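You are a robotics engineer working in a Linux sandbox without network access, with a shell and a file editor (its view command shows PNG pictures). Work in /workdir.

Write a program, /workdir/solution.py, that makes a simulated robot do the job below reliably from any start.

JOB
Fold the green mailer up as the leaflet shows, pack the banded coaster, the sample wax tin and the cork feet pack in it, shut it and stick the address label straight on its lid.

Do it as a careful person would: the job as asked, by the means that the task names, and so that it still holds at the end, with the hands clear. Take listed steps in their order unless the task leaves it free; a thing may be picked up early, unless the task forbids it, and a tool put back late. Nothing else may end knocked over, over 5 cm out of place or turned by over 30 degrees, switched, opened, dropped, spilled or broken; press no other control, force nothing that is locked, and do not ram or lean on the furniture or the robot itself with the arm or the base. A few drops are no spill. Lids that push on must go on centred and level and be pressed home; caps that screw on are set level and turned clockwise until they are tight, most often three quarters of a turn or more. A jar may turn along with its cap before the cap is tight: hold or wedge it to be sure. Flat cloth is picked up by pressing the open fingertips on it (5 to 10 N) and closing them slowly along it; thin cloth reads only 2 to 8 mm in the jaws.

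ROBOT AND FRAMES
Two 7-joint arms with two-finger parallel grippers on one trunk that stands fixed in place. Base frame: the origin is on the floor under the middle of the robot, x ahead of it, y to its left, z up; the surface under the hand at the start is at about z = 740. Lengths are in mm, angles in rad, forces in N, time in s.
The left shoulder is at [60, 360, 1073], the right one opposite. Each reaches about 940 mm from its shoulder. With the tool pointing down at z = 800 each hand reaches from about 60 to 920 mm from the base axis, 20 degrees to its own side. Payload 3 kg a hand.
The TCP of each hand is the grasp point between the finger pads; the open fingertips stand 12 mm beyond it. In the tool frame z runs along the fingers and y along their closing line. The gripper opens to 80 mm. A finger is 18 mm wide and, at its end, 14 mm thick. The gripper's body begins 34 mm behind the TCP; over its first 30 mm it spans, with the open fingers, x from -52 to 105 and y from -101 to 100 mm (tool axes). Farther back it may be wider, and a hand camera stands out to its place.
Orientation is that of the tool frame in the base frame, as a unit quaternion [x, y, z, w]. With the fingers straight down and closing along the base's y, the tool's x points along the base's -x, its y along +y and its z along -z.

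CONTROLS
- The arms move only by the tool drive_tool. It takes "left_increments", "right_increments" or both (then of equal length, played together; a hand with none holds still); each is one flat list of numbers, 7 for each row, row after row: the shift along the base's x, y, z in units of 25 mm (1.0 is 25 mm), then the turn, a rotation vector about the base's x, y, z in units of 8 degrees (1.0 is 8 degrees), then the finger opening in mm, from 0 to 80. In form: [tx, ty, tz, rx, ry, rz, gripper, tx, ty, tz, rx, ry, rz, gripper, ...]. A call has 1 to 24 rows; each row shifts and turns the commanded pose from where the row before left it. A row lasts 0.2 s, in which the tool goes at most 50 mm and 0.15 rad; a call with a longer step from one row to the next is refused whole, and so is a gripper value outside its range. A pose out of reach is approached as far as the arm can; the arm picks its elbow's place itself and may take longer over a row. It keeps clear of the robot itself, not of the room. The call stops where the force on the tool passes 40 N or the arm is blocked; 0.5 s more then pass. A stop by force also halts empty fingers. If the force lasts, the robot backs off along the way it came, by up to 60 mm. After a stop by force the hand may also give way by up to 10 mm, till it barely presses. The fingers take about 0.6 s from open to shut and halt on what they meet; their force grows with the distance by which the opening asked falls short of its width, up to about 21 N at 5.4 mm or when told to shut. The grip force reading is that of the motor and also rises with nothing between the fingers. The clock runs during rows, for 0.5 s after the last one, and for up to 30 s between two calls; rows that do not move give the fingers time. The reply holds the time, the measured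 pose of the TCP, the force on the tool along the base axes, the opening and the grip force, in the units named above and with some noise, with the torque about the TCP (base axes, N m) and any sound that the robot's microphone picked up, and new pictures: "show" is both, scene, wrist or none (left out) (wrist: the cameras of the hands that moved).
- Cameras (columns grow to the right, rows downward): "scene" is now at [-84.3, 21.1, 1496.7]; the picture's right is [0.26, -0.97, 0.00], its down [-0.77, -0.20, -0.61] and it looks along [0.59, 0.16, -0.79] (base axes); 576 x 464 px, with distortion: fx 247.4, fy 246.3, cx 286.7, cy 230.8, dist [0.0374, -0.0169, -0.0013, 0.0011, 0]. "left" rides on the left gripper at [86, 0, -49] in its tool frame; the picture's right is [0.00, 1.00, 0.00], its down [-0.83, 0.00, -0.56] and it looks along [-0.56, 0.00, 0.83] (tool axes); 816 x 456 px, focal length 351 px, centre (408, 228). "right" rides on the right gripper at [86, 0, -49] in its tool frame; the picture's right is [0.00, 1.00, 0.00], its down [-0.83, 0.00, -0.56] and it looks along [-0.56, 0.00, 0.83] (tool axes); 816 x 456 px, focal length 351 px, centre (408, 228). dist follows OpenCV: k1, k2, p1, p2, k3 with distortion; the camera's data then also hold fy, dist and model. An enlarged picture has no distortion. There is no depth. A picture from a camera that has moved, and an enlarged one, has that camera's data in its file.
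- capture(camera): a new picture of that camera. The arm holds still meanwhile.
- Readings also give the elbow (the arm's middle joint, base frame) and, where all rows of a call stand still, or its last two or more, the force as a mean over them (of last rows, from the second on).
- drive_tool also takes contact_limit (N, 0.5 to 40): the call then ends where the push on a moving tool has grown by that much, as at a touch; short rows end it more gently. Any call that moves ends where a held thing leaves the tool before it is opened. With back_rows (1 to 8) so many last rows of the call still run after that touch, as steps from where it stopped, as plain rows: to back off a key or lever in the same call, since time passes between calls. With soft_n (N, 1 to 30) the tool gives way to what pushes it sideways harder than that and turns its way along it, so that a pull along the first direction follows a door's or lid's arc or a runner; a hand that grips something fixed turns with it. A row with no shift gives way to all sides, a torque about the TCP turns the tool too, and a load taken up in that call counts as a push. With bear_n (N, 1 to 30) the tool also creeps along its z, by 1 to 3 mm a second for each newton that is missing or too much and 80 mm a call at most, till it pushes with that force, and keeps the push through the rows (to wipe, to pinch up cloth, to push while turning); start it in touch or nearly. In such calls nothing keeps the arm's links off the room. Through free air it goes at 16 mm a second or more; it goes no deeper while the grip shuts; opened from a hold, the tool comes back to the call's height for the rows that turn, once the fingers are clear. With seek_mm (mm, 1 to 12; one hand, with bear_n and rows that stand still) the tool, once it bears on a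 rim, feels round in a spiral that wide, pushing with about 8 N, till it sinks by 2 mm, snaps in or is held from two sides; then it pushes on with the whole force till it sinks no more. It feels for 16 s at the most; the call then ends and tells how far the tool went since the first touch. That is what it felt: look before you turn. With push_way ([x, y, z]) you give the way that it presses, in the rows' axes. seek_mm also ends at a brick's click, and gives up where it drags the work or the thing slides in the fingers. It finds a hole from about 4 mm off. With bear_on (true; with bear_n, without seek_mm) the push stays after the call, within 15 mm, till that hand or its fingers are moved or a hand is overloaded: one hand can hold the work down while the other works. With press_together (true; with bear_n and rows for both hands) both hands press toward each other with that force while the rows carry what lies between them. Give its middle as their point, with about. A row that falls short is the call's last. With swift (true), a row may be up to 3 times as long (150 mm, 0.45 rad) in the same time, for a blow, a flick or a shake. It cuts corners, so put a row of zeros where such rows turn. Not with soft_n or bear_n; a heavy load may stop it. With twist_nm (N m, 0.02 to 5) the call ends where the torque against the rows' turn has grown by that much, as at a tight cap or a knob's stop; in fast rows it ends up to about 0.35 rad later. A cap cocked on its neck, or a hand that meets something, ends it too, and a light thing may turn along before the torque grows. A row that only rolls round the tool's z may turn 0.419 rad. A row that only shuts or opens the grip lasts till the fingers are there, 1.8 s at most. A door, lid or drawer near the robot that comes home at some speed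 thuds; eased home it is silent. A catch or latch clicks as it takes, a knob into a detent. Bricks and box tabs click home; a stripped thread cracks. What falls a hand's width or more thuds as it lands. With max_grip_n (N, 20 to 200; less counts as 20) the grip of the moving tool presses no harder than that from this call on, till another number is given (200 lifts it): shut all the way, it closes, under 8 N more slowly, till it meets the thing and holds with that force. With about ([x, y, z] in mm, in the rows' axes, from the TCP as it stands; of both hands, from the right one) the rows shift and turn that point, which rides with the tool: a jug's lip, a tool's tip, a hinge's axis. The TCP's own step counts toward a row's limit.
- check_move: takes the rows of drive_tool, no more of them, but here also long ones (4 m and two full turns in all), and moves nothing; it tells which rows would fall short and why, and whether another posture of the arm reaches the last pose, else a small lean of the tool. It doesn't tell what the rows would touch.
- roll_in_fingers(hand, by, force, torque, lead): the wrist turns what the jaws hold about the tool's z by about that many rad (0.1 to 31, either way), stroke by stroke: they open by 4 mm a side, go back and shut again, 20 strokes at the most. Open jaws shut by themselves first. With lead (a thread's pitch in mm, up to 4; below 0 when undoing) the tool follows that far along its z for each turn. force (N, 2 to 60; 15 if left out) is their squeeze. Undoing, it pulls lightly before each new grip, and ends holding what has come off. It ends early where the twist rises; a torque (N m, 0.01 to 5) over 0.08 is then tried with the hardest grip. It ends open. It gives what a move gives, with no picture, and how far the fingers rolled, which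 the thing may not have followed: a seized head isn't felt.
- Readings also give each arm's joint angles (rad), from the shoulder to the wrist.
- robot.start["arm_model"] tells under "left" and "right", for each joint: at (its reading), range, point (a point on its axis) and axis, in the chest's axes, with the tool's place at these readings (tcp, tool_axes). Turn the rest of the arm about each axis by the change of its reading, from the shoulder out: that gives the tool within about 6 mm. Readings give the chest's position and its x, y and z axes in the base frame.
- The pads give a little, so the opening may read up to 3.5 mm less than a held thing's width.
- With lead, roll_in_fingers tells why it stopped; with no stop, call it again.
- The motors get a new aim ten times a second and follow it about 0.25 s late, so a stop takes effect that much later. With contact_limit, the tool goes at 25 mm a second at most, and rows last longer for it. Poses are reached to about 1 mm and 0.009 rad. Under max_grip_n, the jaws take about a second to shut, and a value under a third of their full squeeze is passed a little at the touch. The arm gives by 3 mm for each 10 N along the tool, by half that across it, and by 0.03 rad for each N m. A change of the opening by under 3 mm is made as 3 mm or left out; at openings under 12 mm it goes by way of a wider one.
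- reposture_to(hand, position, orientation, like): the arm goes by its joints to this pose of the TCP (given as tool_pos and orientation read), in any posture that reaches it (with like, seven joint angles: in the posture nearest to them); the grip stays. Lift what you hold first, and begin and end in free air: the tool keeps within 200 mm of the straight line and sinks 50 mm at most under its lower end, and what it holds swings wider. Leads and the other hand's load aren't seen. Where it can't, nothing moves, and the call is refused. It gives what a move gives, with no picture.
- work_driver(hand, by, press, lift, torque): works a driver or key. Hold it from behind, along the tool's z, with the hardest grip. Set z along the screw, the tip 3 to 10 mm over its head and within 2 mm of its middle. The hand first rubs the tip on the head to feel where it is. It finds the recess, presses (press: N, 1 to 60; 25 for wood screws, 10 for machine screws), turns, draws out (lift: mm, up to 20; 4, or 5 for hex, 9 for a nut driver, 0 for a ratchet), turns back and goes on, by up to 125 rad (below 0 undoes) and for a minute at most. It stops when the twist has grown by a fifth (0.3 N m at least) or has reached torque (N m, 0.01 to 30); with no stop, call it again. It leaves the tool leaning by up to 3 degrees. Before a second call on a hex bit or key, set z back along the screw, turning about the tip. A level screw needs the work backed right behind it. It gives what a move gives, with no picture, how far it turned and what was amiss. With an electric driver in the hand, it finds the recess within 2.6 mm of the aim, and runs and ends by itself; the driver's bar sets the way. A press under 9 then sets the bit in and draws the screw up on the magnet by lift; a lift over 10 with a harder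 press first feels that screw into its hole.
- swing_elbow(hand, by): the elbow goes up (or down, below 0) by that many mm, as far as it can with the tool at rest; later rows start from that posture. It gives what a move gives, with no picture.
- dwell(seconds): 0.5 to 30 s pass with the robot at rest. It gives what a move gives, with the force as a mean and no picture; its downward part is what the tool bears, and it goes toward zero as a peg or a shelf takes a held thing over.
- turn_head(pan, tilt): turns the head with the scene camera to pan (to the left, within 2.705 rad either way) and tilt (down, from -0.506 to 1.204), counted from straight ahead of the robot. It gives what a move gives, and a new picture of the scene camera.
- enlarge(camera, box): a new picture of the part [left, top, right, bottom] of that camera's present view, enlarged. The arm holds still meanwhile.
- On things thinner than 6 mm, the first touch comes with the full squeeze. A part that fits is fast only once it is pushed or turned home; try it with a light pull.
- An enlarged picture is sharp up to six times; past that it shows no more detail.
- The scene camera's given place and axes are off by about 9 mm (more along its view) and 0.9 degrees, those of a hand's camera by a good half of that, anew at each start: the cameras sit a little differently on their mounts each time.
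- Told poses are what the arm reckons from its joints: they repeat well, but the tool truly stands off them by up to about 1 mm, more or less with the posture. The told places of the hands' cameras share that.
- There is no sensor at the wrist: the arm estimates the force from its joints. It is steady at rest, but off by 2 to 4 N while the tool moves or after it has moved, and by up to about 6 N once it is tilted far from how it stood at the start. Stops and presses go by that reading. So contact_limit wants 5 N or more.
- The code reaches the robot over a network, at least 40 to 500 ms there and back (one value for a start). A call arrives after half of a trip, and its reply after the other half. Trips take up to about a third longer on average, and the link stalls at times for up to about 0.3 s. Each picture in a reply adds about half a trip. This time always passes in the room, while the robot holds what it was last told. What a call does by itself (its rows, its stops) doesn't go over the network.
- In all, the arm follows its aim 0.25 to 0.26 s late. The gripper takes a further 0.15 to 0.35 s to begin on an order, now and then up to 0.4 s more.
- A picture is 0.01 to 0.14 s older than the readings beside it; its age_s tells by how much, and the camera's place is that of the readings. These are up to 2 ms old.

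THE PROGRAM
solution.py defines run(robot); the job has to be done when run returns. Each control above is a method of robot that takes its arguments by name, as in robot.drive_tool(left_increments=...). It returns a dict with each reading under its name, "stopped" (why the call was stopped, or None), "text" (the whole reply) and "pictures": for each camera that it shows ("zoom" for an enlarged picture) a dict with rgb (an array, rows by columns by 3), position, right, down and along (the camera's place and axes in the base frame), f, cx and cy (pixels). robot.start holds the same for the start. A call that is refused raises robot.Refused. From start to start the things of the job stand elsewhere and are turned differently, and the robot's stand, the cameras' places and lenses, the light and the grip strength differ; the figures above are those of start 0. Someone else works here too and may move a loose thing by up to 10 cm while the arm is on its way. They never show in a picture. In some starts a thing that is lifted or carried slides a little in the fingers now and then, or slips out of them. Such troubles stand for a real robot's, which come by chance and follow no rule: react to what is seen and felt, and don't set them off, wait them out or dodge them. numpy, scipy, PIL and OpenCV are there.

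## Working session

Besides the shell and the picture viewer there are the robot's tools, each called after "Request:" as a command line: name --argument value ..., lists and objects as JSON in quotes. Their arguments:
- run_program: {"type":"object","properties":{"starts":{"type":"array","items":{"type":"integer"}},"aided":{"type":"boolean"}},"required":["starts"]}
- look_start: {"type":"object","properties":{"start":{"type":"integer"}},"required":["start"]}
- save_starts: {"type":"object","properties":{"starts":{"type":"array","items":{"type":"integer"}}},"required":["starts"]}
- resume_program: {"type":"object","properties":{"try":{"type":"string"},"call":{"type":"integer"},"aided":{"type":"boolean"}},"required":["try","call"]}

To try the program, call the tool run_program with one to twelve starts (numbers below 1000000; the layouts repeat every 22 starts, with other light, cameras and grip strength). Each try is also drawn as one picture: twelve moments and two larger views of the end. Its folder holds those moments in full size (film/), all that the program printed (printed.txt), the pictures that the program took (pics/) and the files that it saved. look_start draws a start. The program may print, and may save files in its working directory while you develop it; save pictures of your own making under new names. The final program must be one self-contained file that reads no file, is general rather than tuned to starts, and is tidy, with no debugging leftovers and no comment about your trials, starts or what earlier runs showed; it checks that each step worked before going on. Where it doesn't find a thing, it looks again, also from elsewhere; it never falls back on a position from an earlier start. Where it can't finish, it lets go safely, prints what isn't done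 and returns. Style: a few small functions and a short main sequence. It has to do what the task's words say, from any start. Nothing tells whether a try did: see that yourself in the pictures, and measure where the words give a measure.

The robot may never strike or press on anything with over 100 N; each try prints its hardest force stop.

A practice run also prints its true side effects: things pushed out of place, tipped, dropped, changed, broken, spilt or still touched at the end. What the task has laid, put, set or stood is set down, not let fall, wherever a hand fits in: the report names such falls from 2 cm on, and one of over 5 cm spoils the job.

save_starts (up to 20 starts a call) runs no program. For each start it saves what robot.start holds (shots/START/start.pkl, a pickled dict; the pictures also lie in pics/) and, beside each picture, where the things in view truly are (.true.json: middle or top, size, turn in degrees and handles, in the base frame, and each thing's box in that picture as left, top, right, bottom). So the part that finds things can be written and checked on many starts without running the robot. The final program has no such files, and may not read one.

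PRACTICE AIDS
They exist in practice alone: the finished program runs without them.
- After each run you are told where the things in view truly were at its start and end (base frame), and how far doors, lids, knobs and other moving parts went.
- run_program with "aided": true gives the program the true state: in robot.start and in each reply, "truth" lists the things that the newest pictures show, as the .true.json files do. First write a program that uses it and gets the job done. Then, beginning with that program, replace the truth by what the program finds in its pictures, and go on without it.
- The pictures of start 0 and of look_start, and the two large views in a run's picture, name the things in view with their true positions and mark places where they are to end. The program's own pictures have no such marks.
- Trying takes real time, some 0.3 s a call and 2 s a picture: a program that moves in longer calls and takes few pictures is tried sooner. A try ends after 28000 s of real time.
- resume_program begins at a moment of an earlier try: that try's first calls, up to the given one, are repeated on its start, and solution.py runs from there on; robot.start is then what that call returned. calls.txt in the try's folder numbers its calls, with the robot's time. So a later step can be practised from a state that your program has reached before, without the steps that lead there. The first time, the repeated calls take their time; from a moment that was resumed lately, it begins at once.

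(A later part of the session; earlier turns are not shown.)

```bash
cd /workdir; sed -n 1,340p src/c_steps.py
```

```text
# ---------------------------------------------------------------- front and back wall

BACK_CREASE = vec(0, 63.8, 1.45)
LID_CREASE = vec(0, 63.8, 69.35)


def edge_pose(box, tilt, push, dip=87, height=0.8, opening=70):
    """The near fingertip against the blank's front edge, with the base tilted about its back crease."""
    edge = BACK_CREASE - (194 - push) * along(tilt) + (45, 0, height)
    return box.tip(edge + opening / 2 * along(dip - 90), along(dip), OUT, opening)


def wall_pose(box, tilt, dip, height=0, opening=0, reach=50):
    """The grip on the front wall, with the base tilted about its back crease."""
    crease = BACK_CREASE - 127.6 * along(tilt) + (45, 0, height)
    return box.pose(crease - reach * along(dip), along(dip), OUT, opening)


def pin_pose(box, u, v, height=0):
    """The left hand's shut fingers on the blank, leaning out of the way."""
    return box.tip((u, v, 9 + height), rot(UP, 45) @ along(120), (1, -1, 0), 0)


def pin(rig, box, u, v):
    rig.go(LEFT, [pin_pose(box, u, v, 30)], 25)
    rig.go(LEFT, [pin_pose(box, u, v)], 10)
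    rig.press(LEFT, 27, STILL * 4, bear_on=True)


def unpin(rig, shift):
    position, _ = rig.aim[LEFT] = rig.pose(LEFT)
    rig.go(LEFT, [(position + (0, 0, 30), None, None), (position + shift, None, None)])


def feel_edge(rig, box, dip, height, give):
    """Push on till the edge springs the finger open by so much; gives how far that took."""
    for push in np.arange(1, 17, 1.2):
        rig.go(box.side, [edge_pose(box, 0, push, dip, height)], 3)
        if rig.width(box.side) > 70 + give:
            break
    return push


def lever_edge(rig, box):
    """Lever the front edge up by friction, so that it stays a little off the table."""
    side, start = RIGHT, edge_pose(box, 0, -7)
    rig.go(side, [raised(start, 20), raised(start, 5)], 15)
    rig.go(side, [start], 3)
    rig.press(side, 6, STILL * 3)
    rig.aim[side] = raised(start, -1)[:2]
    push = feel_edge(rig, box, 87, 0.8, 1.45)
    rig.go(side, [edge_pose(box, tilt, push + 1) for tilt in (1.5, 5, 11, 18, 26, 34)] + STILL * 2, 10)
    rig.go(side, [edge_pose(box, 30, push - 6), edge_pose(box, 28, -25)], 11)
    rig.aim[side] = rig.pose(side)


def scoop_edge(rig, box):
    """Lever the raised edge up again, slip the finger under it and grip; tells if that worked."""
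    side = box.side
    rig.go(side, [edge_pose(box, 0, -16, 72, 25)], 20)
    rig.go(side, [edge_pose(box, 0, -14, 72, 4)], 8)
    push = feel_edge(rig, box, 72, 4, 0.5)
    arc = (5, 0.5, 72), (12, 1.5, 70), (20, 3, 64), (28, 5, 58), (36, 8, 56), (42, 12, 56)
    rig.go(side, [edge_pose(box, tilt, push + more, dip, 4) for tilt, more, dip in arc], 8)
    rig.go(side, [edge_pose(box, 42, push + 12, 56, 4, 40), wall_pose(box, 47, 58, opening=40, reach=57)], 5)
    if not has_card(rig, side):
        rig.go(side, [fingers(70), edge_pose(box, 40, -25)], 20)
    return rig.holding[side]


def has_card(rig, side):
    rig.go(side, [fingers(0)])
    rig.holding[side] = 1.2 < rig.width(side) < 8
    return rig.holding[side]


def grip_card(rig, side):
    if not has_card(rig, side):
        raise Snag('the %s hand has missed the card' % HAND[side])


def shift_mailer(rig, eyes, side, needs):
    """Slide the mailer, which this hand holds, to the place that best meets the needs."""
    start, goal = eyes.box, best_place(eyes.room, eyes.edge, eyes.box, eyes.angles, needs)
    position, tool = rig.aim[side]
    rig.go(side, [(origin + turn @ start.local(position), turn @ start.turn.T @ tool, None) for origin, turn in
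                  between((start.origin, start.turn), (goal.origin, goal.turn), 20, 0.05)] + STILL, 25)
    eyes.box = goal
    return goal


def lift_front(rig, box):
    """Get a deep grip on the front wall while the left hand pins the blank down."""
    pin(rig, box, 0, 105)
    for _ in range(5):
        lever_edge(rig, box)
        if scoop_edge(rig, box):
            break
    else:
        raise Snag('the front edge would not lift')
    rig.go(RIGHT, [wall_pose(box, tilt, 60, reach=57) for tilt in (30, 15, 2)], 11)
    rig.go(RIGHT, [fingers(16), wall_pose(box, 0, 60, opening=16)], 5)
    grip_card(rig, RIGHT)
    unpin(rig, (0, 0, 50))


def roll_over(rig, box):
    """Swing the base over the pinned back wall and back again."""
    pin(rig, box, -60, 200)
    rig.go(RIGHT, [wall_pose(box, *point) for point in ((15, 60), (30, 60), (45, 60), (60, 64), (75, 72), (90, 80))], 11)
    rig.press(RIGHT, 12, [wall_pose(box, 102, 84), wall_pose(box, 104, 108)], 8, bear_on=True)
    unpin(rig, (0, 150, 150))
    rig.press(RIGHT, 10, [wall_pose(box, *point) for point in ((114, 109), (126, 110), (135, 111))], 6)
    rig.press(RIGHT, 10, STILL * 20)
    rig.aim[RIGHT] = rig.pose(RIGHT)
    back = (122, 108), (105, 100), (90, 85), (75, 78), (55, 80), (35, 85), (15, 90), (0, 90)
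    rig.go(RIGHT, [wall_pose(box, tilt, dip, 4 if tilt > 20 else 11) for tilt, dip in back], 11)


def overbend_front(rig, box):
    rig.press(RIGHT, 6)
    rig.press(RIGHT, 6, [wall_pose(box, 0, 121, 4)] + STILL * 18, 8)
    rig.go(RIGHT, [wall_pose(box, 0, 100, 4), wall_pose(box, 0, 72, 4), fingers(56)] + STILL, 15)
    rig.aim[RIGHT] = rig.pose(RIGHT)
    rig.go(RIGHT, [wall_pose(box, 0, 72, opening=56, reach=150)], 15)


def raise_walls(rig, eyes):
    eyes.chart(('coaster', 'tin', 'cork'))
    box = eyes.box
    rig.enter(LEFT, [pin_pose(box, 0, 105, 30), pin_pose(box, -60, 160)])
    rig.enter(RIGHT, [edge_pose(box, 0, -7, height=20), wall_pose(box, 0, 60), wall_pose(box, 90, 90)])
    eyes.recheck()
    lift_front(rig, box)
    eyes.angles['front', 0] = 60
    roll_over(rig, shift_mailer(rig, eyes, RIGHT, ROLLING))
    rig.park(LEFT)
    eyes.angles.update({('front', 0): 90, ('back', 0): 62})
    box = shift_mailer(rig, eyes, RIGHT, WALLING)
    overbend_front(rig, box)
    rig.park(RIGHT)
    eyes.locate(front=62, back=62)
    eyes.demand(front=45, back=45)


# ---------------------------------------------------------------- side walls

WALL = dict(front_ear=90, back_ear=90, outer=90, top=90, inner=90)


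def hold_pose(box, angle, opening=0, height=0, u=64):
    """The grip on the front wall, which stands at this angle."""
    return box.pose((u, -63.8, 1.45) - (50 + height) * along(angle), along(angle), OUT, opening)


def hold_front(rig, eyes, side, angle, u=64):
    way = [hold_pose(eyes.box.on(side), angle, 50, height, u) for height in (70, 0)]
    rig.enter(side, way)
    eyes.recheck()
    rig.go(side, way[1:], 20)
    grip_card(rig, side)


def free_front(rig, box, angle, u=64):
    rig.go(box.side, [fingers(opening) for opening in (7, 12, 18, 26, 36)])
    rig.go(box.side, [hold_pose(box, angle, 36, 90, u)], 20)


def ear_pose(box, end, wall, angle, reach, outward, backward, turn, height=0):
    """The shut fingers behind an ear of the back (end 1) or front (end -1) wall."""
    up, inward = vec(0, end * cos(wall), sin(wall)), vec(0, -end * sin(wall), cos(wall))
    ear = vec(cos(angle), 0, 0) + inward * sin(angle)
    behind = vec(sin(angle), 0, 0) - inward * cos(angle)
    z = -unit(vec(np.tan(np.radians(outward)), np.tan(np.radians(backward)), 1))
    point = (99.8, end * 63.8, 1.45) + (39 - 3 * end) * up + reach * ear + (14.5 + end / 2) * behind
    return box.tip(point - height * z, z, (cos(turn), -sin(turn), 0), 0)


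def crease_ear(rig, side, way, back):
    rig.go(side, way, 12)
    rig.wait(4)
    rig.go(side, back, 20)


def crease_ears(rig, box):
    """Overbend both ears of this side, so that they stay about square."""
    def front(angle, reach=45, height=0):
        return ear_pose(box, -1, 88, angle, reach, 20, 0, 30, height)

    def back(angle, reach=44, outward=20, backward=-10, turn=70, wall=72, height=0):
        return ear_pose(box, 1, wall, angle, reach, outward, backward, turn, height)

    side, behind = box.side, back(-25, 52, 27, -15, 0, 66)
    fore = [front(-12, 38)] + [front(angle) for angle in (15, 40, 65, 90, 115, 135, 149)]
    around = [box.pose((195, 10, 130), lean(27), OUT, 0)]
    around += [(behind[0] + box.axes @ shift, *behind[1:]) for shift in ((42, 0, 50), (38, 0, 0), (20, 0, 0))]
    aft = [back(0, 52, 27, -15, 0), back(30, 52, 27, -15, 10), back(60, 50, 22, -12, 35), back(90, 48, 20, -10, 55),
           back(120, turn=60), back(145), back(160), back(174)]
    rig.enter(side, [front(-12, 38, 100)] + fore + around + aft)
    crease_ear(rig, side, fore, [front(120), front(90), front(65), front(65, height=70)])
    rig.go(side, around[:3])
    crease_ear(rig, side, around[3:] + aft, [back(150), back(130, 42), back(115, 42, height=25), back(100, height=80)])


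def inner_pose(box, u, z, outward, opening):
    """The inner fingertip at (u, z); it keeps to the front of a flap that points at the leaflet."""
    shy = np.interp(u, (130, 210), (0, 27)) * np.interp(box.yaw, (-75, -65), (0, box.side == RIGHT))
    point = vec(u, -5 - shy, z) + (opening / 2 + 7) * lean(outward - 90)
    return box.tip(point, lean(outward), FRONT, opening)


def flap_pose(box, angle, outward, under=14, into=1.5):
    """The shut fingers under the free edge of the side flap, which is raised by this angle."""
    flap = lean(-90 - angle)
    edge = (103.2, 0, 1.45) + 139 * flap + 1.45 * lean(-angle)
    point = edge + under * (lean(outward) if angle + outward < 90 else -flap) + (7 - into) * lean(outward - 90)
    return inner_pose(box, point[0], point[2], outward, 0)


def roll_poses_side(box):
    """The inner finger leads the inner wall over the ears and down."""
    arc = (25, 20, 40), (50, 20, 70), (75, 20, 70), (95, 15, 66), (115, 8, 58), (130, 0, 52)
    return [inner_pose(box, 100 - 48 * sin(angle) + 5 * cos(angle), 72 + 48 * cos(angle) + 5 * sin(angle), *hand)
            for angle, *hand in arc]


def straddle_pose(box, opening, z, outward=0):
    """The fingers on both faces of the double wall."""
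    return box.tip((104.7 - max(opening, 9.5) / 2, 0, z), lean(outward), FRONT, opening)


def tip_up(rig, box, angle, pivot, front):
    rig.go(-box.side, [hold_pose(box.tipped(angle * k / 3, pivot).on(-box.side), front) for k in (1, 2, 3)], 10)
    return box.tipped(angle, pivot)


def lift_flap(rig, box, tilt, pivot, front):
    """Get under the flap of the tipped box and raise it while the holder sets the box down."""
    side, tipped = box.side, box.tipped(tilt, pivot)
    stages = [(box.tipped(tilt * share, pivot), angle, outward + tilt * share) for share, angle, outward in
              ((1, 0, 12), (1, 12, 15), (0.75, 28, 15), (0.4, 46, 15), (0, 65, 15), (0, 76, 15), (0, 84, 15), (0, 91, 15))]
    poses = [flap_pose(frame, angle, outward, 16, 3) for frame, angle, outward in stages]
    beside = [flap_pose(tipped, 0, tilt + 8, -70, -10), flap_pose(tipped, 0, tilt + 8, 24, -12)]
    rig.enter(side, beside + poses + roll_poses_side(box))
    rig.go(side, beside[1:], 20)
    for (frame, _, _), pose in zip(stages, poses):
        rig.together({side: [pose], -side: [hold_pose(frame.on(-side), front)]}, 8)


def roll_wall(rig, box):
    side = box.side
    rig.go(side, roll_poses_side(box), 10)
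    rig.go(side, [straddle_pose(box, opening, max(29, opening - 4)) for opening in range(48, 19, -4)], 5)


def lock_wall(rig, box):
    """Pinch the double wall, rock it till its tabs find their slots, and press it home."""
    side, clicks = box.side, rig.clicks
    rig.go(side, [straddle_pose(box, 14, 29, -3), straddle_pose(box, 7.5, 29, 2), straddle_pose(box, 7.5, 29, 8)],
           5, turn=0.04)
    for _ in range(3):
        rig.go(side, [straddle_pose(box, 7.5, 29, outward) for outward in (-6, 8, 0)], turn=0.06)
        rig.press(side, 29, STILL * 14)
        rig.press(side, 29, [fingers(14)] + STILL * 10)
        position, tool = rig.aim[side] = rig.pose(side)
        rig.go(side, [(position + (0, 0, 9), None, None)])
        if rig.clicks >= clicks + 2:
            return
    raise Snag('the tabs did not click home')


def leave_wall(rig, box):
    rig.go(box.side, [fingers(26)] + STILL + [box.tip((99, 0, 110), DOWN, FRONT, 26)], 15)
    rig.park(box.side)


def ear_grip_pose(box, wall, opening=0, away=0):
    """The grip on the back ear, with the back wall at this angle."""
    point = (99.8, 63.8, 1.45) - 46 * along(180 - wall) - 44 * along(90 - wall)
    return box.pose(point - away * along(165 - wall), along(165 - wall), FRONT, opening)


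def span_pose(box, shift=0, height=0, tilt=16, opening=80):
    """One fingertip on the top edge of the back ear, the other against the front wall."""
    skew = rot(UP, -10)
    point = (103, 20 + shift, 58.5 + height) - (opening / 2 + 14) * skew @ along(-tilt)
    return box.tip(point, skew @ along(90 - tilt), skew @ OUT, opening)


def stand_walls(rig, eyes, side):
    """Bring front and back wall upright by their ears, and leave the other hand holding them so."""
    box = eyes.box.on(side)
    way = [ear_grip_pose(box, wall) for wall in (62, 72, 82, 91)]
    rig.enter(side, [ear_grip_pose(box, 62, 30, 70)] + way)
    eyes.recheck()
    rig.go(side, [ear_grip_pose(box, 62, 30)], 15)
    grip_card(rig, side)
    rig.press(side, 6, way[1:], 8)
    rig.press(side, 22, bear_on=True)
    rig.enter(-side, [span_pose(box.on(-side), -30, 70), span_pose(box.on(-side))])
    other = eyes.locate(-side, back=90, outer=8).on(-side)
    rig.go(-side, [span_pose(other, -30, 22)], 10)
    rig.go(-side, [span_pose(other, -12, 20), span_pose(other, -2, 12), span_pose(other, 0, 3)], 6)
    rig.press(-side, 22)
    rig.press(-side, 22, [span_pose(other, 0, 3, 0, 76)] + STILL * 4, 2, bear_on=True)
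    rig.go(side, [fingers(22)] + STILL + [ear_grip_pose(box, 91, 22, 50), box.tip((170, -20, 170), lean(8), FRONT, 0)], 20)


def prepare_side(rig, eyes, side, flap):
    """Crease the ears of this side, and its flap too if asked, while the other hand tips the box."""
    hold_front(rig, eyes, -side, 78)
    box = eyes.locate(front=78).on(side)
    crease_ears(rig, tip_up(rig, box, 22, -104.7 if flap else -172, 88))
    if flap:
        lift_flap(rig, box, 22, -104.7, 88)
        rig.wait(3)
        rig.go(side, [inner_pose(box, u, z, 15, 0) for u, z in ((135, 120), (180, 105), (215, 160))], 20)
    else:
        rig.rise(side)
        rig.go(-side, [hold_pose(box.on(-side), 88)], 10)
    rig.go(-side, [hold_pose(box.on(-side), 78)], 10)
    free_front(rig, box.on(-side), 78)
    rig.park(side)
    rig.park(-side)
    eyes.locate(side, front=65, front_ear=87, back_ear=87, outer=42 * flap)
    eyes.demand(side, front_ear=65, back_ear=65, outer=28 if flap else -20)


def first_wall(rig, eyes, side):
    stand_walls(rig, eyes, side)
    box = eyes.locate(front=88, back=92).on(side)
    eyes.demand(front=78, back=80)
    rest = min(50, eyes.angles['outer', side] - 2)
    beside = [flap_pose(box, rest, 8, -60, -16), flap_pose(box, rest, 8, 14, -14)]
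    way = [flap_pose(box, angle, min(15, angle / 4.5)) for angle in (rest, rest / 2 + 30, 60, 70, 77, 84, 90)]
    rig.enter(side, beside + way + roll_poses_side(box), TABLE + 180)
    rig.go(side, beside[1:], 20)
    rig.go(side, way, 10)
    rig.press(-side, 10, bear_on=True)
    box = eyes.locate(side, outer=88).on(side)
```

```bash
cd /workdir; sed -n 340,680p src/c_steps.py; cat src/hook.py; cat src/w.py src/t.py
```

```text
    box = eyes.locate(side, outer=88).on(side)
    eyes.demand(side, outer=80)
    roll_wall(rig, box)
    rig.aim[-side] = rig.pose(-side)
    rig.go(-side, [span_pose(box.on(-side), -6, 15), span_pose(box.on(-side), -20, 70)], 8)
    lock_wall(rig, box)
    leave_wall(rig, box)
    rig.park(-side)
    eyes.locate(side, front=87, back=88, **WALL)


def second_wall(rig, eyes, side):
    hold_front(rig, eyes, -side, 87)
    box = eyes.locate().on(side)
    tip_up(rig, box, 26, -104.7, 87)
    lift_flap(rig, box, 26, -104.7, 87)
    box = eyes.locate(side, outer=90).on(side)
    roll_wall(rig, box)
    free_front(rig, box.on(-side), 87)
    lock_wall(rig, box)
    rig.park(-side)
    eyes.box = Frame.flat(*box.origin[:2], -90)
    rig.go(side, [straddle_pose(box, 8, 31)] + STILL + [straddle_pose(eyes.box.on(side), 8, 31)], 8)
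    leave_wall(rig, eyes.box.on(side))
    eyes.locate(side, front=89, back=89, **WALL)


# ---------------------------------------------------------------- packing

def best_grip(rig, place, height):
    """The tool's axes in a thing's frame, closing along its x, that suit the left arm best."""
    options, aside = [], np.sign(place.local(rig.arms[LEFT].points[1])[0])
    for pitch, roll in ((0, 0), (12, 0), (24, 0), (0, 7), (12, 7), (12, 12)):
        for camera in (-1, 1):
            grip = rot(FRONT, -aside * roll) @ axes(DOWN, vec(0, camera, 0)) @ rot(FRONT, pitch)
            pose = place.at((0, 0, height)), place.turn @ grip, None
            cost = rig.cost(LEFT, [raised(pose, 150), pose]) + (pose[1][0, 0] > 0)
            options.append((cost + 0.2 * pitch + 0.6 * roll, grip))
        cost, grip = min(options, key=lambda option: option[0])
        if cost < 7 + 0.2 * pitch + 0.6 * roll:
            break
    return grip


def pick(rig, eyes, name, height, width, opening):
    """Take a thing with the left hand; gives the tool's axes in the thing's frame."""
    def pose(above, opening):
        return place.at((0, 0, height + above + 20 * abs(grip[2, 1]))), place.turn @ grip, opening

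    place = eyes.find(name)
    grip = best_grip(rig, place, height)
    rig.enter(LEFT, [pose(70, opening), pose(0, opening)])
    seen, place = place, eyes.refine(name, place)
    if np.linalg.norm(place.origin - seen.origin) > 20:
        raise Snag('the %s has moved' % name)
    rig.go(LEFT, [pose(50, opening), pose(0, opening)], 20)
    rig.go(LEFT, [fingers(0)])
    if not width - 5 < rig.width(LEFT) < width + 3:
        raise Snag('the %s is not in the fingers' % name)
    rig.holding[LEFT], rig.source = True, pose(0, 0)
    rig.go(LEFT, [pose(25, 0)], 10)
    rig.go(LEFT, [pose(180, 0)], 25)
    return grip


def over_mailer(rig, eyes, poses, height=CLEAR):
    """Bring what the left hand holds to the first of poses(box), wherever the mailer is by then."""
    for _ in range(3):
        box = eyes.box
        rig.enter(LEFT, poses(box), height)
        if eyes.stayed():
            break
    if rig.width(LEFT) < 6:
        raise Snag('the load has slipped out of the fingers')
    return eyes.box


def check_packed(rig, eyes, name, point):
    rig.go(LEFT, [eyes.box.pose((point[0], 0, 190), DOWN, FRONT, 80)] + STILL)
    eyes.confirm(name, eyes.locate().moved(point))
    rig.park(LEFT)


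def pack_coaster(rig, eyes):
    """Stand it on the floor, leaning, and let it down on one finger."""
    grip, foot = pick(rig, eyes, 'coaster', 91, 12, 48), vec(52, 0, 2.9)

    def held(box, angle, height=0):
        point = foot + 87 * lean(90 + angle) + 6 * lean(180 + angle) + (0, 0, height)
        position, tool, _ = box.pose(point, lean(angle - 90), FRONT)
        return position, tool @ rot(FRONT, -np.degrees(np.arcsin(grip[2, 0]))), 0

    def propped(box):
        stages = (42, 18, 16), (36, 10, 16), (30, 4, 16), (24, 0, 15), (18, 0, 7)
        return [box.tip(foot + 95 * lean(90 + angle) + depth * lean(-outward) + 40 * lean(-90 - outward),
                        lean(-outward), FRONT, 80) for angle, outward, depth in stages]

    box = over_mailer(rig, eyes, lambda box: [held(box, 80, 150), held(box, 66)] + propped(box), CLEAR + 60)
    lower = propped(box)
    away = lower[-1][0] - 10 * box.axes[:, 0], *lower[-1][1:]
    rig.go(LEFT, [held(box, 70, 40), held(box, 66, 14)], 15)
    rig.go(LEFT, [held(box, 66)], 4)
    rig.go(LEFT, [fingers(opening) for opening in (18, 26, 34, 42, 50, 58, 66, 74, 80)])
    rig.go(LEFT, lower + [away], 3)
    rig.go(LEFT, [raised(away, 150)], 20)
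    check_packed(rig, eyes, 'lying coaster', (28, 0, 3))


def pack_flat(rig, eyes, name, width, point, outward):
    def held(box, height, opening=0):
        z = lean(outward)
        position, tool, _ = box.pose(point + vec(0, 0, height + 2 + width / 2 * sin(abs(outward))) - 17 * z, z, FRONT)
        return position, tool @ rot(FRONT, -np.degrees(np.arcsin(grip[2, 0]))), opening

    grip = pick(rig, eyes, name, 17, width, width + 18)
    box = over_mailer(rig, eyes, lambda box: [held(box, 130), held(box, 0)])
    rig.go(LEFT, [held(box, 24)], 20)
    rig.go(LEFT, [held(box, 0)], 6)
    rig.go(LEFT, [fingers(width + 10)] + STILL + [held(box, 150, width + 10)], 20)
    check_packed(rig, eyes, name, point)


# ---------------------------------------------------------------- the lid

def wing_pose(box, angle, reach, opening, away=0):
    """From the side: the front fingertip behind the lid's wing, which is folded by this angle."""
    point = vec(92.2 + reach * cos(angle) + 1.5 * sin(angle) + 4.5, 63.8 - reach * sin(angle) + 1.5 * cos(angle), 125)
    point[1] += opening / 2 + 14 * np.clip((105 - angle) / 30, 0, 1)
    return box.tip(point - away * lean(60), lean(60), (1, 0, -1), opening)


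def crease_wing(rig, box):
    """Sweep the wing round against the lid and pinch it there, so that it stays square."""
    sweep = [wing_pose(box, *point) for point in
             ((-27, 46, 20), (0, 40, 20), (25, 40, 20), (50, 40, 40), (75, 38, 60), (100, 36, 70), (120, 34, 70))]
    pinch = [wing_pose(box, angle, -21 / cos(angle), 3 - 21 * sin(angle) / cos(angle)) for angle in (130, 140, 150)]
    rig.enter(box.side, sweep)
    rig.go(box.side, sweep[1:], 10)
    rig.go(box.side, pinch[:2] + [raised(pinch[2], 0, 9.5)] + STILL * 3, 6)
    rig.wait(4)
    rig.go(box.side, [sweep[-1], wing_pose(box, 90, 36, 70), wing_pose(box, 90, 36, 70, 60)], 15)


def tuck_pose(box, lid, tuck, opening=0, away=0):
    """The grip on the tuck flap; lid is the lid's angle over the shut box."""
    point = LID_CREASE + (58, 0, 0) - 124.4 * along(lid) - (35 + away) * along(lid - tuck)
    return box.pose(point, along(lid - tuck), OUT, opening)


def crease_tuck(rig, box):
    bend = [tuck_pose(box, 90 + 2.5 * k, 17.5 * k) for k in range(1, 7)]
    rig.enter(box.side, [tuck_pose(box, 90, 0, 40, 100), tuck_pose(box, 90, 0, 40)] + bend)
    rig.go(box.side, [tuck_pose(box, 90, 0, 40)], 20)
    grip_card(rig, box.side)
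    rig.go(box.side, bend, 12)
    rig.wait(2)
    rig.go(box.side, [tuck_pose(box, 98, 75), tuck_pose(box, 90, 55), fingers(50)] + STILL
           + [tuck_pose(box, 90, 55, 50, 90)], 20)


def vee_pose(box, lid, tuck, dip, depth, slack=0):
    """The crease between lid and tuck flap wedged this deep between the fingertips."""
    rear, fore = dip - lid, lid - tuck + 180 - dip
    back, front = (depth * sin(rear) + 1.45) / cos(rear) + slack, (depth * sin(fore) + 1.45) / cos(fore)
    point = LID_CREASE - 124.4 * along(lid) + depth * along(dip) + (back - front) / 2 * along(dip - 90)
    return box.tip(point, along(dip), OUT, min(80, back + front))


def shut_lid(rig, box):
    """Keep the tuck flap folded under while the lid swings down, then push the lid home."""
    def over(shift, height, dip):
        return box.tip(LID_CREASE + (0, shift, 124.4 + height) + 37 * along(dip - 90), along(dip), OUT, 60)

    def push(lid, dip, opening):
        point = LID_CREASE - 90 * along(lid) + 1.5 * along(lid - 90) - opening / 2 * along(dip - 90)
        return box.tip(point, along(dip), OUT, opening)

    side = box.side
    near = [over(-40, 55, 90), over(-42, 20, 90), over(-45, 0, 98)]
    swing = [vee_pose(box, 90, 104, 110, 20, 6), vee_pose(box, 88, 114, 113, 27)]
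    swing += [vee_pose(box, lid, 123, lid + 25, 31) for lid in np.linspace(86, 21, 8)]
    rig.enter(side, near + swing)
    rig.go(side, near, 12)
    rig.go(side, swing, 8)
    rig.go(side, [push(21, 62, swing[-1][2]), push(19, 76, 50), push(17, 90, 60)], 5)
    rig.go(side, [push(1, 90, 60)], 4)
    rig.press(side, 12)
    rig.go(side, [push(30, 90, 60)], 6)


def crease_lid(rig, eyes, side, tuck):
    """Crease this side's wing, and the tuck flap too if asked, while the other hand holds the box."""
    if not tuck:
        eyes.chart()
    u = 52 if tuck else 75
    hold_front(rig, eyes, -side, 90, u)
    if not tuck:
        eyes.locate()
        shift_mailer(rig, eyes, -side, CREASING)
    box = eyes.locate().on(side)
    crease_wing(rig, box)
    if tuck:
        crease_tuck(rig, box)
    rig.park(side)
    if tuck:
        box = shift_mailer(rig, eyes, -side, SHUTTING)
    rig.go(-side, [fingers(36)] + STILL)
    rig.go(-side, [box.on(-side).tip((u, v, z), DOWN, OUT) for v, z in ((-64, 73), (-124, 78))], 20)
    rig.park(-side)
    eyes.locate(side, wing=93, tuck=56 * tuck)
    eyes.demand(side, wing=84, tuck=35 if tuck else -20)


# ---------------------------------------------------------------- the label

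def pinch_pose(frame, point, dip, opening, away=0):
    """From the left front, with the jaws closing on the faces of a sheet that dips along v."""
    skew = rot(along(dip - 90), -30)
    return frame.tip(point - away * skew @ along(dip), skew @ along(dip), skew @ OUT, opening)


def take_label(rig, eyes):
    label = eyes.find('label')

    def pinch(opening, away=0, height=0):
        return pinch_pose(label, vec(0, -45 + min(8, height / 6), 80 + height), 38, opening, away)

    rig.enter(LEFT, [pinch(36, 40), pinch(36)])
    rig.go(LEFT, [pinch(36)], 10)
    rig.go(LEFT, [fingers(0)] + STILL)
    rig.go(LEFT, [pinch(0, 0, 15), pinch(0, 0, 50)], 6)
    rig.go(LEFT, [pinch(0, 0, 150)], 15)


def lay_label(rig, box):
    """Touch the far end down at the back of the lid, lay the rest toward the front and let go."""
    def held(slope, height=0, opening=0, back=0):
        chord = 102 - max(0, 46 - slope) ** 2 / 400
        return pinch_pose(box, (0, 57 - back, 69 + height) - chord * along(slope), 52, opening)

    def finger(height):
        return box.tip((15, 40, 69 + height), (-0.6, -0.3, -1), OUT, 0)

    rig.enter(LEFT, [held(59, 10), held(12)])
    rig.go(LEFT, [held(slope) for slope in (59, 54, 46, 36, 26, 18, 13)], 5)
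    rig.enter(RIGHT, [finger(10)])
    rig.press(RIGHT, 6, bear_on=True)
    rig.go(LEFT, [held(13, 0, 6), held(13, 5, 16)] + STILL + [held(13, 5, 16, 35)], 3)
    rig.park(LEFT)
    rig.park(RIGHT)


def smooth_label(rig, box):
    def dab(v, height):
        return box.tip((0, v, 68 + height), DOWN, FRONT, 24)

    rig.enter(RIGHT, [dab(48, 10), dab(-48, 10)])
    for v in np.linspace(48, -48, 6):
        rig.go(RIGHT, [dab(v, 10), dab(v, 6)], 10)
        rig.press(RIGHT, 8)
        rig.aim[RIGHT] = rig.pose(RIGHT)
        rig.go(RIGHT, [dab(v, 14)], 10)
    rig.park(RIGHT)


def shut(rig, eyes):
    shut_lid(rig, eyes.box.on(RIGHT))
    rig.park(RIGHT)
    eyes.locate(lid=91, tuck=89)
    eyes.demand(lid=86, tuck=80)


def label(rig, eyes):
    take_label(rig, eyes)
    lay_label(rig, eyes.box)
    smooth_label(rig, eyes.locate())


STEPS = [
    ('find the blank', survey),
    ('raise the front and the back wall', raise_walls),
    ('fold the left ears in', prepare_side, LEFT, False),
    ('fold the right ears in', prepare_side, RIGHT, True),
    ('roll the right wall over', first_wall, RIGHT),
    ('roll the left wall over', second_wall, LEFT),
    ('pack the coaster', pack_coaster),
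    ('pack the tin', pack_flat, 'tin', 44, (25, 0, 15), -6),
    ('pack the cork feet', pack_flat, 'cork', 36, (-58, 0, 7), 12),
    ('fold the left wing in', crease_lid, LEFT, False),
    ('fold the right wing and the tuck flap in', crease_lid, RIGHT, True),
    ('shut the lid', shut),
    ('stick the label on', label)]


def let_go(rig):
    """Put back what is carried, open both hands, draw them back along the fingers and park them."""
    if rig.source and rig.holding[LEFT] and rig.width(LEFT) > 6:
        rig.enter(LEFT, [raised(rig.source, 40)])
        rig.feel(LEFT, [rig.source])
    rig.source = None
    for side in HAND:
        position, tool = rig.aim[side] = rig.pose(side)
        if position[2] < CLEAR - 50:
            opening = min(80, rig.width(side) + 14)
            rig.go(side, [fingers(opening)] + STILL + [(position - 60 * tool[:, 2], None, None)], 15)
            rig.rise(side)
    for side in HAND:
        rig.park(side)


def attempt(rig, eyes, step, details):
    """Do a step; if it goes wrong, let go, look again and begin it anew."""
    for again in range(3):
        try:
            if again:
                let_go(rig)
                if step is not survey:
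                    eyes.locate()
            step(rig, eyes, *details)
            return True
        except (Snag, rig.robot.Refused) as snag:
            print('Trouble:', snag)
    return False


def run(robot):
    rig = Rig(robot)
    let_go(rig)
    eyes = Eyes(rig)
    for number, (_, step, *details) in enumerate(STEPS):
        if not attempt(rig, eyes, step, details):
            let_go(rig)
            print('Not done:', '; '.join(task for task, *_ in STEPS[number:]))
            return


import sys, pickle, os
from PIL import Image
np.set_printoptions(precision=1, suppress=True, linewidth=200)
class Dev:
    """stands between the program and the robot: logs, keeps truth and pictures"""
    def __init__(s, robot):
        s.robot = robot; s.Refused = robot.Refused; s.mock = getattr(robot, 'mock', 0) is True; s.calls = 0; s.n = 0; s.things = {}; s.views = []; s.zs = 0; s.pics = []; s.box = None
        s.log = open('log.txt', 'w', buffering=1); sys.stdout = s.log
        s.start = robot.start
        if 'time' not in s.start: s.start = dict(robot.dwell(seconds=0.5)); s.calls = 1
        s.start = dict(s.start, arm_model=robot.start.get('arm_model') or ARM_MODEL); s.r = s.start; s.note(s.start)
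    def note(s, r):
        s.n += 1
        if 'time' in r: s.r = r
        for x in r.get('truth') or []: s.things[x['name'].replace('green mailer ', '')] = dict(x, t=s.n)
    def where(s):
        f = sys._getframe(2); out = []
        while f and f.f_code.co_name not in ('run', '_run', 'main'):
            if 'self' not in f.f_locals and 's' not in f.f_locals and f.f_code.co_name not in ('attempt', '<lambda>', 'work', 'g', 'resumed'): out.append((f.f_code.co_name, f.f_lineno - f.f_code.co_firstlineno))
            f = f.f_back
        return out
    def __getattr__(s, name):
        def call(**kw):
            w = s.where(); tag = '/'.join(n for n, _ in w[::-1][:2]) + (':%d' % w[::-1][:2][-1][1] if w else '')
            if s.mock: s.robot.tag = tag
            try: r = getattr(s.robot, name)(**kw)
            except s.Refused as e: print('REFUSED', tag, name, str(e)[:120], np.round(kw.get('like', 0), 2).tolist()); raise
            s.calls += 1; s.note(r)
            if name == 'turn_head': s.scene = r['pictures']['scene']
            if name in ('capture', 'enlarge'): s.pics.append((kw['camera'], list(r['pictures'].values())[0]))
            if name in ('drive_tool', 'reposture_to'):
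                extra = [l[:170] for l in r['text'].split('\n') if l and not l.startswith(('time', 'left_', 'right_', 'chest', 'head', 'left joints', 'right joints', 'stops so', 'truth'))]
                if extra: print('#%d NOTE' % s.calls, tag, extra)
                if not s.mock:
                    k = s.calls; watch = name == 'drive_tool' and (r['stopped'] or any(n in WATCH for n, _ in w))
                    if watch: s.snap('scene')
                    print('%s%d' % ('#' if watch else '~', k), tag, s.line(watch), '\t', r['left_joint angles'], r['right_joint angles'])
                    if watch and EYES and EYES.box and (r['stopped'] or any(n in ZOOM or '%s:%d' % (n, l) in ZOOM for n, l in w)): s.zoom(tag)
            return r
        return call
    def line(s, truth=True):
        r = s.r; M = s.box.turn if s.box else np.eye(3); out = ''
        if truth:
            t = s.things.get('green mailer', {})
            out = '| ' + s.angles() + ' | %s %s %s%s' % ([int(x) for x in t.get('centre', [])], t.get('yaw'), t.get('tilt'), '' if t.get('t') == s.n else '?')
        return out + ''.join(' %s %s %s' % (h[0].upper(), (M.T @ r[h + '_contact_force']).round().astype(int), r[h + '_grip_width']) for h in HAND.values())
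    def angles(s):
        T = s.things
        for w, k in (('back wall', 'left back ear'), ('back wall', 'right back ear'), ('front wall', 'left front ear'), ('front wall', 'right front ear')):
            e = T.get(k)
            if e and e['t'] == s.n and T.get(w, {}).get('t') != s.n and T['green mailer']['tilt'] < 2:
                a = vec(*e['axis']); a *= np.sign(a[2]); a = rot(UP, -T['green mailer']['yaw']) @ a; T[w] = dict(now=np.degrees(np.arctan2(a[2], a[1] * (1 if 'back' in w else -1))), t=s.n)
        return ' '.join(''.join(w[0] for w in k.split()).upper() + '=%.0f' % v['now'] for k, v in sorted(T.items()) if 'now' in v and v['t'] == s.n and abs(v['now']) > 1.5)
    def snap(s, cam, box=None):
        r = s.robot.enlarge(camera=cam, box=box) if box else s.robot.capture(camera=cam); s.calls += 1; s.note(r)
        if cam == 'scene' and not box: s.scene = r['pictures'][cam]
        return r['pictures']['zoom' if box else cam]
    def window(s, half):
        p = s.scene; d = EYES.box.origin + (30, 0, 50) - p['position']; z = d @ p['along']
        x, y = p['cx'] + p['f'] * (d @ p['right']) / z, p['cy'] + p['f'] * (d @ p['down']) / z
        return [int(x - half * 1.24), int(y - half), int(x + half * 1.24), int(y + half)]
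    def zoom(s, name):
        im = s.snap('scene', s.window(75))['rgb'].copy(); s.zs += 1; cv2.putText(im, name, (5, 22), 0, 0.6, (255, 255, 0), 2); Image.fromarray(im).save('z%02d.png' % s.zs)
    def true_box(s, prior):
        T = {k: v for k, v in s.things.items() if s.mock or v['t'] > s.fresh}; A = []; B = []; t = T.get('green mailer'); yaw = t['yaw'] if t else None
        if t and t['tilt'] < 3: A.append((0, 0)); B.append(t['centre'][:2])
        for k, a in {'left outer wall': (-103.2, 0), 'right outer wall': (103.2, 0), 'front wall': (0, -63.8), 'back wall': (0, 63.8)}.items():
            if 'pivot' in T.get(k, {}): A.append(a); B.append(T[k]['pivot'][:2])
        if len(A) < 2 and yaw is None or not A: return None
        A = np.array(A, float); B = np.array(B, float); a = A - A.mean(0); b = B - B.mean(0)
        if len(A) > 1:
            y = np.degrees(np.arctan2((a[:, 0] * b[:, 1] - a[:, 1] * b[:, 0]).sum(), (a * b).sum())); yaw = y if yaw is None else np.clip(y, yaw - 0.5, yaw + 0.5)
        s.box = Frame.flat(*(B.mean(0) - rot(UP, yaw)[:2, :2] @ A.mean(0)), yaw)
        return s.box
EYES = None; TRIES = 3; RESUME = None
NAME = {k: (('', 'right ', 'left ')[k[1]] + dict(front='front wall', back='back wall', lid='lid', tuck='tuck flap', front_ear='front ear', back_ear='back ear', outer='outer wall', top='wall top', inner='inner wall', wing='lid wing')[k[0]]) for k in CREASES}
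def state_of(e): return dict(edge=e.edge and round(float(e.edge)), errors={k: v.round(3).tolist() for k, v in e.errors.items()}, box=e.box and [*map(float, e.box.origin[:2].round(2)), round(float(e.box.yaw), 2)], angles={k: round(float(v), 1) for k, v in e.angles.items()}, places={k: [*map(float, p.origin[:2].round(1)), round(float(p.yaw), 1)] for k, p in e.places.items()})
def spy(name):
    f = getattr(Eyes, name)
    def g(e, *a, **kw):
        D = DEV; D.pics = []; D.fresh = n0 = D.n; k = D.calls; before = state_of(e); w = D.where(); tag = '/'.join(n for n, _ in w[::-1][:2]); res = None; text = ''
        try: res = f(e, *a, **kw); return res
        finally:
            T = {a: b for a, b in D.things.items() if b['t'] > n0}
            if name == 'locate':
                t = D.true_box(None); D.box = e.box; text = 'at %s ' % state_of(e)['box']
                if t: text += 'err %s ' % np.r_[t.local(e.box.origin)[:2], e.box.yaw - t.yaw]
                text += 'mis %.0f ' % View(D.pics[0][1], 'scene', e.errors).misfit(mailer_faces(e.box, e.seen))
                for c in CREASES:
                    tr = T.get(NAME[c], {}).get('now')
                    if (abs(e.seen[c]) > 3 or abs(tr or 0) > 3) and not (abs(e.seen[c] - 90) < 4 and abs((tr or 90) - 90) < 3 and c[0] not in ('wing', 'lid', 'tuck', 'front', 'back')): text += ''.join(w[0] for w in NAME[c].split()).upper() + ('=%.0f' % e.seen[c] if tr is None else '%.0f' % tr + ('(%.0f)' % e.seen[c] if abs(tr - e.seen[c]) > 3 else '')) + ' '
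            elif res is not None and name == 'confirm': text = '%s %.2f %s %.1f' % (a[0], res[1], a[1].local(res[0].origin), res[0].yaw - a[1].yaw)
            elif res is not None:
                t = T.get(dict(coaster='coaster stand', tin='sample wax tin', cork='cork feet pack', label='address label')[a[0]]); text = '%s %s %.0f' % (a[0], res.origin[:2], res.yaw)
                if t: text += ' err %s %.1f' % (res.origin[:2] - t['centre'][:2], (res.yaw - t['yaw'] + 45) % 90 - 45)
            print('@%d' % k, tag, name, text)
            D.views.append(dict(call=k, fn=name, args=[x if not isinstance(x, Frame) else [*x.origin[:2], x.yaw] for x in a], kw=kw, before=before, where=w, things=T, r={a: b for a, b in D.r.items() if a not in ('pictures', 'truth', 'text')},
                pics=[(c, dict(p, rgb=cv2.imencode('.png', p['rgb'])[1])) for c, p in D.pics]))
            pickle.dump(D.views, open('views.pkl', 'wb'))
    setattr(Eyes, name, g)
for _n in ('locate', 'find', 'refine', 'confirm'): spy(_n)
_attempt = attempt
def attempt(rig, eyes, step, details):
    global EYES
    EYES = eyes; k = [i for i, x in enumerate(STEPS) if x[1] is step and list(x[2:]) == list(details)][0]; count = [0]
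    print('STEP %d call %d t=%.0f' % (k, DEV.calls, DEV.r['time']), step.__name__, '\t', state_of(eyes))
    def work(*a):
        count[0] += 1
        try: return step(*a)
        except Snag as e:
            if eyes.box: DEV.snap('scene'); print('SNAG', DEV.calls, e, DEV.line()); DEV.zoom('snag')
            if count[0] >= TRIES: raise Quit()
            raise
    return _attempt(rig, eyes, step if step is survey else work, details)
class Quit(Exception): pass
def resumed(robot):
    global EYES
    k, S = RESUME; rig = Rig(robot); EYES = e = Eyes(rig)
    e.errors.update({a: vec(*b) for a, b in S['errors'].items()}); e.box = Frame.flat(*S['box']); e.angles = S['angles']; e.edge = S.get('edge'); e.places = {a: Frame.flat(*b) for a, b in S['places'].items()}
    for _, step, *details in STEPS[k:]:
        if not attempt(rig, e, step, details): return
_run = run
def run(robot):
    global DEV
    DEV = Dev(robot)
    try: (main if 'main' in globals() else resumed if RESUME else _run)(DEV)
    except Quit: pass
    print('END t=%.0f calls=%d' % (DEV.r['time'], DEV.calls))
WATCH = ZOOM = ()
ARM_MODEL={'left': {'at': [0.02251, -0.51714, -0.01833, 2.57995, -0.01012, 1.07896, 0.01187], 'range': [[-2.86234, 2.86234], [-1.72788, 1.72788], [-2.86234, 2.86234], [0.10472, 3.03687], [-2.86234, 2.86234], [-0.57596, 3.12414], [-3.64774, 2.07694]], 'point': [[60.0, 360.0, 0.0], [60.0, 360.0, 0.0], [-96.2, 363.5, 274.7], [-24.5, 363.4, 315.5], [352.9, 359.9, 206.8], [352.9, 359.9, 206.8], [440.9, 358.9, 99.7]], 'axis': [[0.0, 0.0, -1.0], [0.0225, 0.9997, 0.0], [0.4942, -0.0111, -0.8693], [0.0066, 0.9999, -0.009], [-0.8813, 0.0101, 0.4724], [0.0113, 0.9999, -0.0001], [0.0001, 0.0001, 1.0]], 'slides': [False, False, False, False, False, False, False], 'tcp': [440.9, 358.9, -0.3], 'tool_axes':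 [[-1.0, -0.0005, 0.0001], [-0.0005, 1.0, -0.0001], [-0.0001, -0.0001, -1.0]]}, 'right': {'at': [0.40823, 0.44733, 0.08133, 1.41564, -0.03665, 1.28002, 0.49236], 'range': [[-2.86234, 2.86234], [-1.72788, 1.72788], [-2.86234, 2.86234], [0.10472, 3.03687], [-2.86234, 2.86234], [-0.57596, 3.12414], [-3.64774, 2.07694]], 'point': [[60.0, -360.0, 0.0], [60.0, -360.0, 0.0], [185.4, -305.7, 284.9], [250.8, -270.1, 249.3], [597.3, -87.8, 218.3], [597.3, -87.8, 218.3], [674.9, -46.2, 111.3]], 'axis': [[0.0, 0.0, 1.0], [-0.3971, 0.9178, 0.0], [0.397, 0.1717, 0.9016], [-0.4629, 0.8857, 0.0351], [0.8444, 0.4527, -0.2866], [-0.4725, 0.8813, 0.0], [0.0, 0.0, -1.0]], 'slides': [False, False, False, False, False, False, False], 'tcp': [674.9, -46.2, 11.3], 'tool_axes': [[-1.0, 0.0002, 0.0], [0.0002, 1.0, 0.0], [0.0, 0.0, -1.0]]}}
TRIES = 1
WATCH = ()
WATCH = ('shift_mailer',)
TRIES = 2
```

```bash
cd /workdir; ls runs | tail -7; for s in 44 45; do d=$(ls -d runs/130*_$s* 2>/dev/null| head -1); echo $d; done; ls -d runs/* | tail -6 | while read d; do echo $d; grep -v '^~' $d/log.txt | cut -f1 | grep -E "tin|SNAG|Trouble" | cut -c1-220; done
```

```text
129_start33
130_start44
130_start45
130_start48
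130_start49
130_start51
130_start54


runs/130_start44
@34 raise_walls find tin [639. 540.] -90 err [0. 1.] 21.0
@268 pack_flat/pick find tin [639. 540.] -90 err [0. 1.] 21.0
@271 pack_flat/pick refine tin [638.2 538.5] -90 err [-0.8 -0.5] 21.0
SNAG 275 the tin is not in the fingers | BW=89 LBE=90 LIW=88 LOW=90 LWT=91 | [478, 121, 741] -90.0 0 L [ 0  1 -1] 0.0 R [ 2 -1 -1] 35.6
Trouble: the tin is not in the fingers
@281 pack_flat/pick find tin [677. 482.] -90 err [0. 1.] 38.0
@284 pack_flat/pick refine tin [675.8 480.5] -90 err [-1.2 -0.5] 38.0
@300 pack_flat/check_packed confirm tin 0.50 [-3.   0.3 16. ] 0.0
runs/130_start45
@34 raise_walls find tin [340.5 423.3] -90 err [-0.5 -1.7] -5.0
@282 pack_flat/pick find tin [340.5 423.3] -90 err [-0.5 -1.7] -5.0
@285 pack_flat/pick refine tin [342.  425.5] -90 err [1.  0.5] -5.0
SNAG 289 the tin is not in the fingers | BW=89 FW=89 LIW=89 LOW=90 LWT=90 | [451, 31, 741] -90.0 0 L [0 0 0] 0.0 R [2 0 1] 36.1
Trouble: the tin is not in the fingers
@295 pack_flat/pick find tin [414.5 407. ] -90 err [-0.5 -1. ] -7.0
@298 pack_flat/pick refine tin [414.5 408.2] -90 err [-0.5  0.2] -7.0
@314 pack_flat/check_packed confirm tin 0.45 [ 3. -0. 16.] 0.0
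SNAG 378 a move was stopped: stopped in row 5 (right hand): the arm was blocked; the commanded pose is now the measured one | BW=91 FW=90 LIW=90 LOW=90 LWT=90 RFE=90 RIW=92 RWT=88 | [507, 152, 742] -81.0 0 L [-1 -1  4] 2
Trouble: a move was stopped: stopped in row 5 (right hand): the arm was blocked; the commanded pose is now the measured one
runs/130_start48
@32 raise_walls find tin [553.2 411.5] -90 err [ 0.2 -1.5] -11.0
@267 pack_flat/pick find tin [553.2 411.5] -90 err [ 0.2 -1.5] -11.0
@270 pack_flat/pick refine tin [551.7 413. ] -90 err [-1.3  0. ] -11.0
@286 pack_flat/check_packed confirm tin 0.48 [ 0.7  1.5 16. ] 0.0
runs/130_start49
@34 raise_walls find tin [553.5 146.3] -90 err [0.5 0.3] -27.0
@272 pack_flat/pick find tin [568.8 141.8] -90 err [-0.2 -0.2] -25.0
@275 pack_flat/pick refine tin [568.1 142.3] -90 err [-0.9  0.3] -25.0
@291 pack_flat/check_packed confirm tin 0.45 [-0.  1. 16.] 0.0
runs/130_start51
@32 raise_walls find tin [748.5 358.5] -90 err [ 0.5 -1.5] -9.0
SNAG 70 a move was stopped: stopped in row 1 (left hand): the force on the tool passed its limit at 40 N (the readings are from after the stop); the commanded pose is now the measured one | BW=6 FW=52 | [487, 57, 748] -6
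Trouble: a move was stopped: stopped in row 1 (left hand): the force on the tool passed its limit at 40 N (the readings are from after the stop); the commanded pose is now the measured one
Trouble: the mailer does not look as it should
Trouble: the mailer does not look as it should
Not done: raise the front and the back wall; fold the left ears in; fold the right ears in; roll the right wall over; roll the left wall over; pack the coaster; pack the tin; pack the cork feet; fold the left wing in; fo
runs/130_start54
@34 raise_walls find tin [720.  340.5] -120 err [0.  0.5] -25.0
@268 pack_flat/pick find tin [720.  340.5] -120 err [0.  0.5] -25.0
@271 pack_flat/pick refine tin [720.8 340.4] -120 err [0.8 0.4] -25.0
@287 pack_flat/check_packed confirm tin 0.45 [-1.5  0.  16. ] 0.0
```

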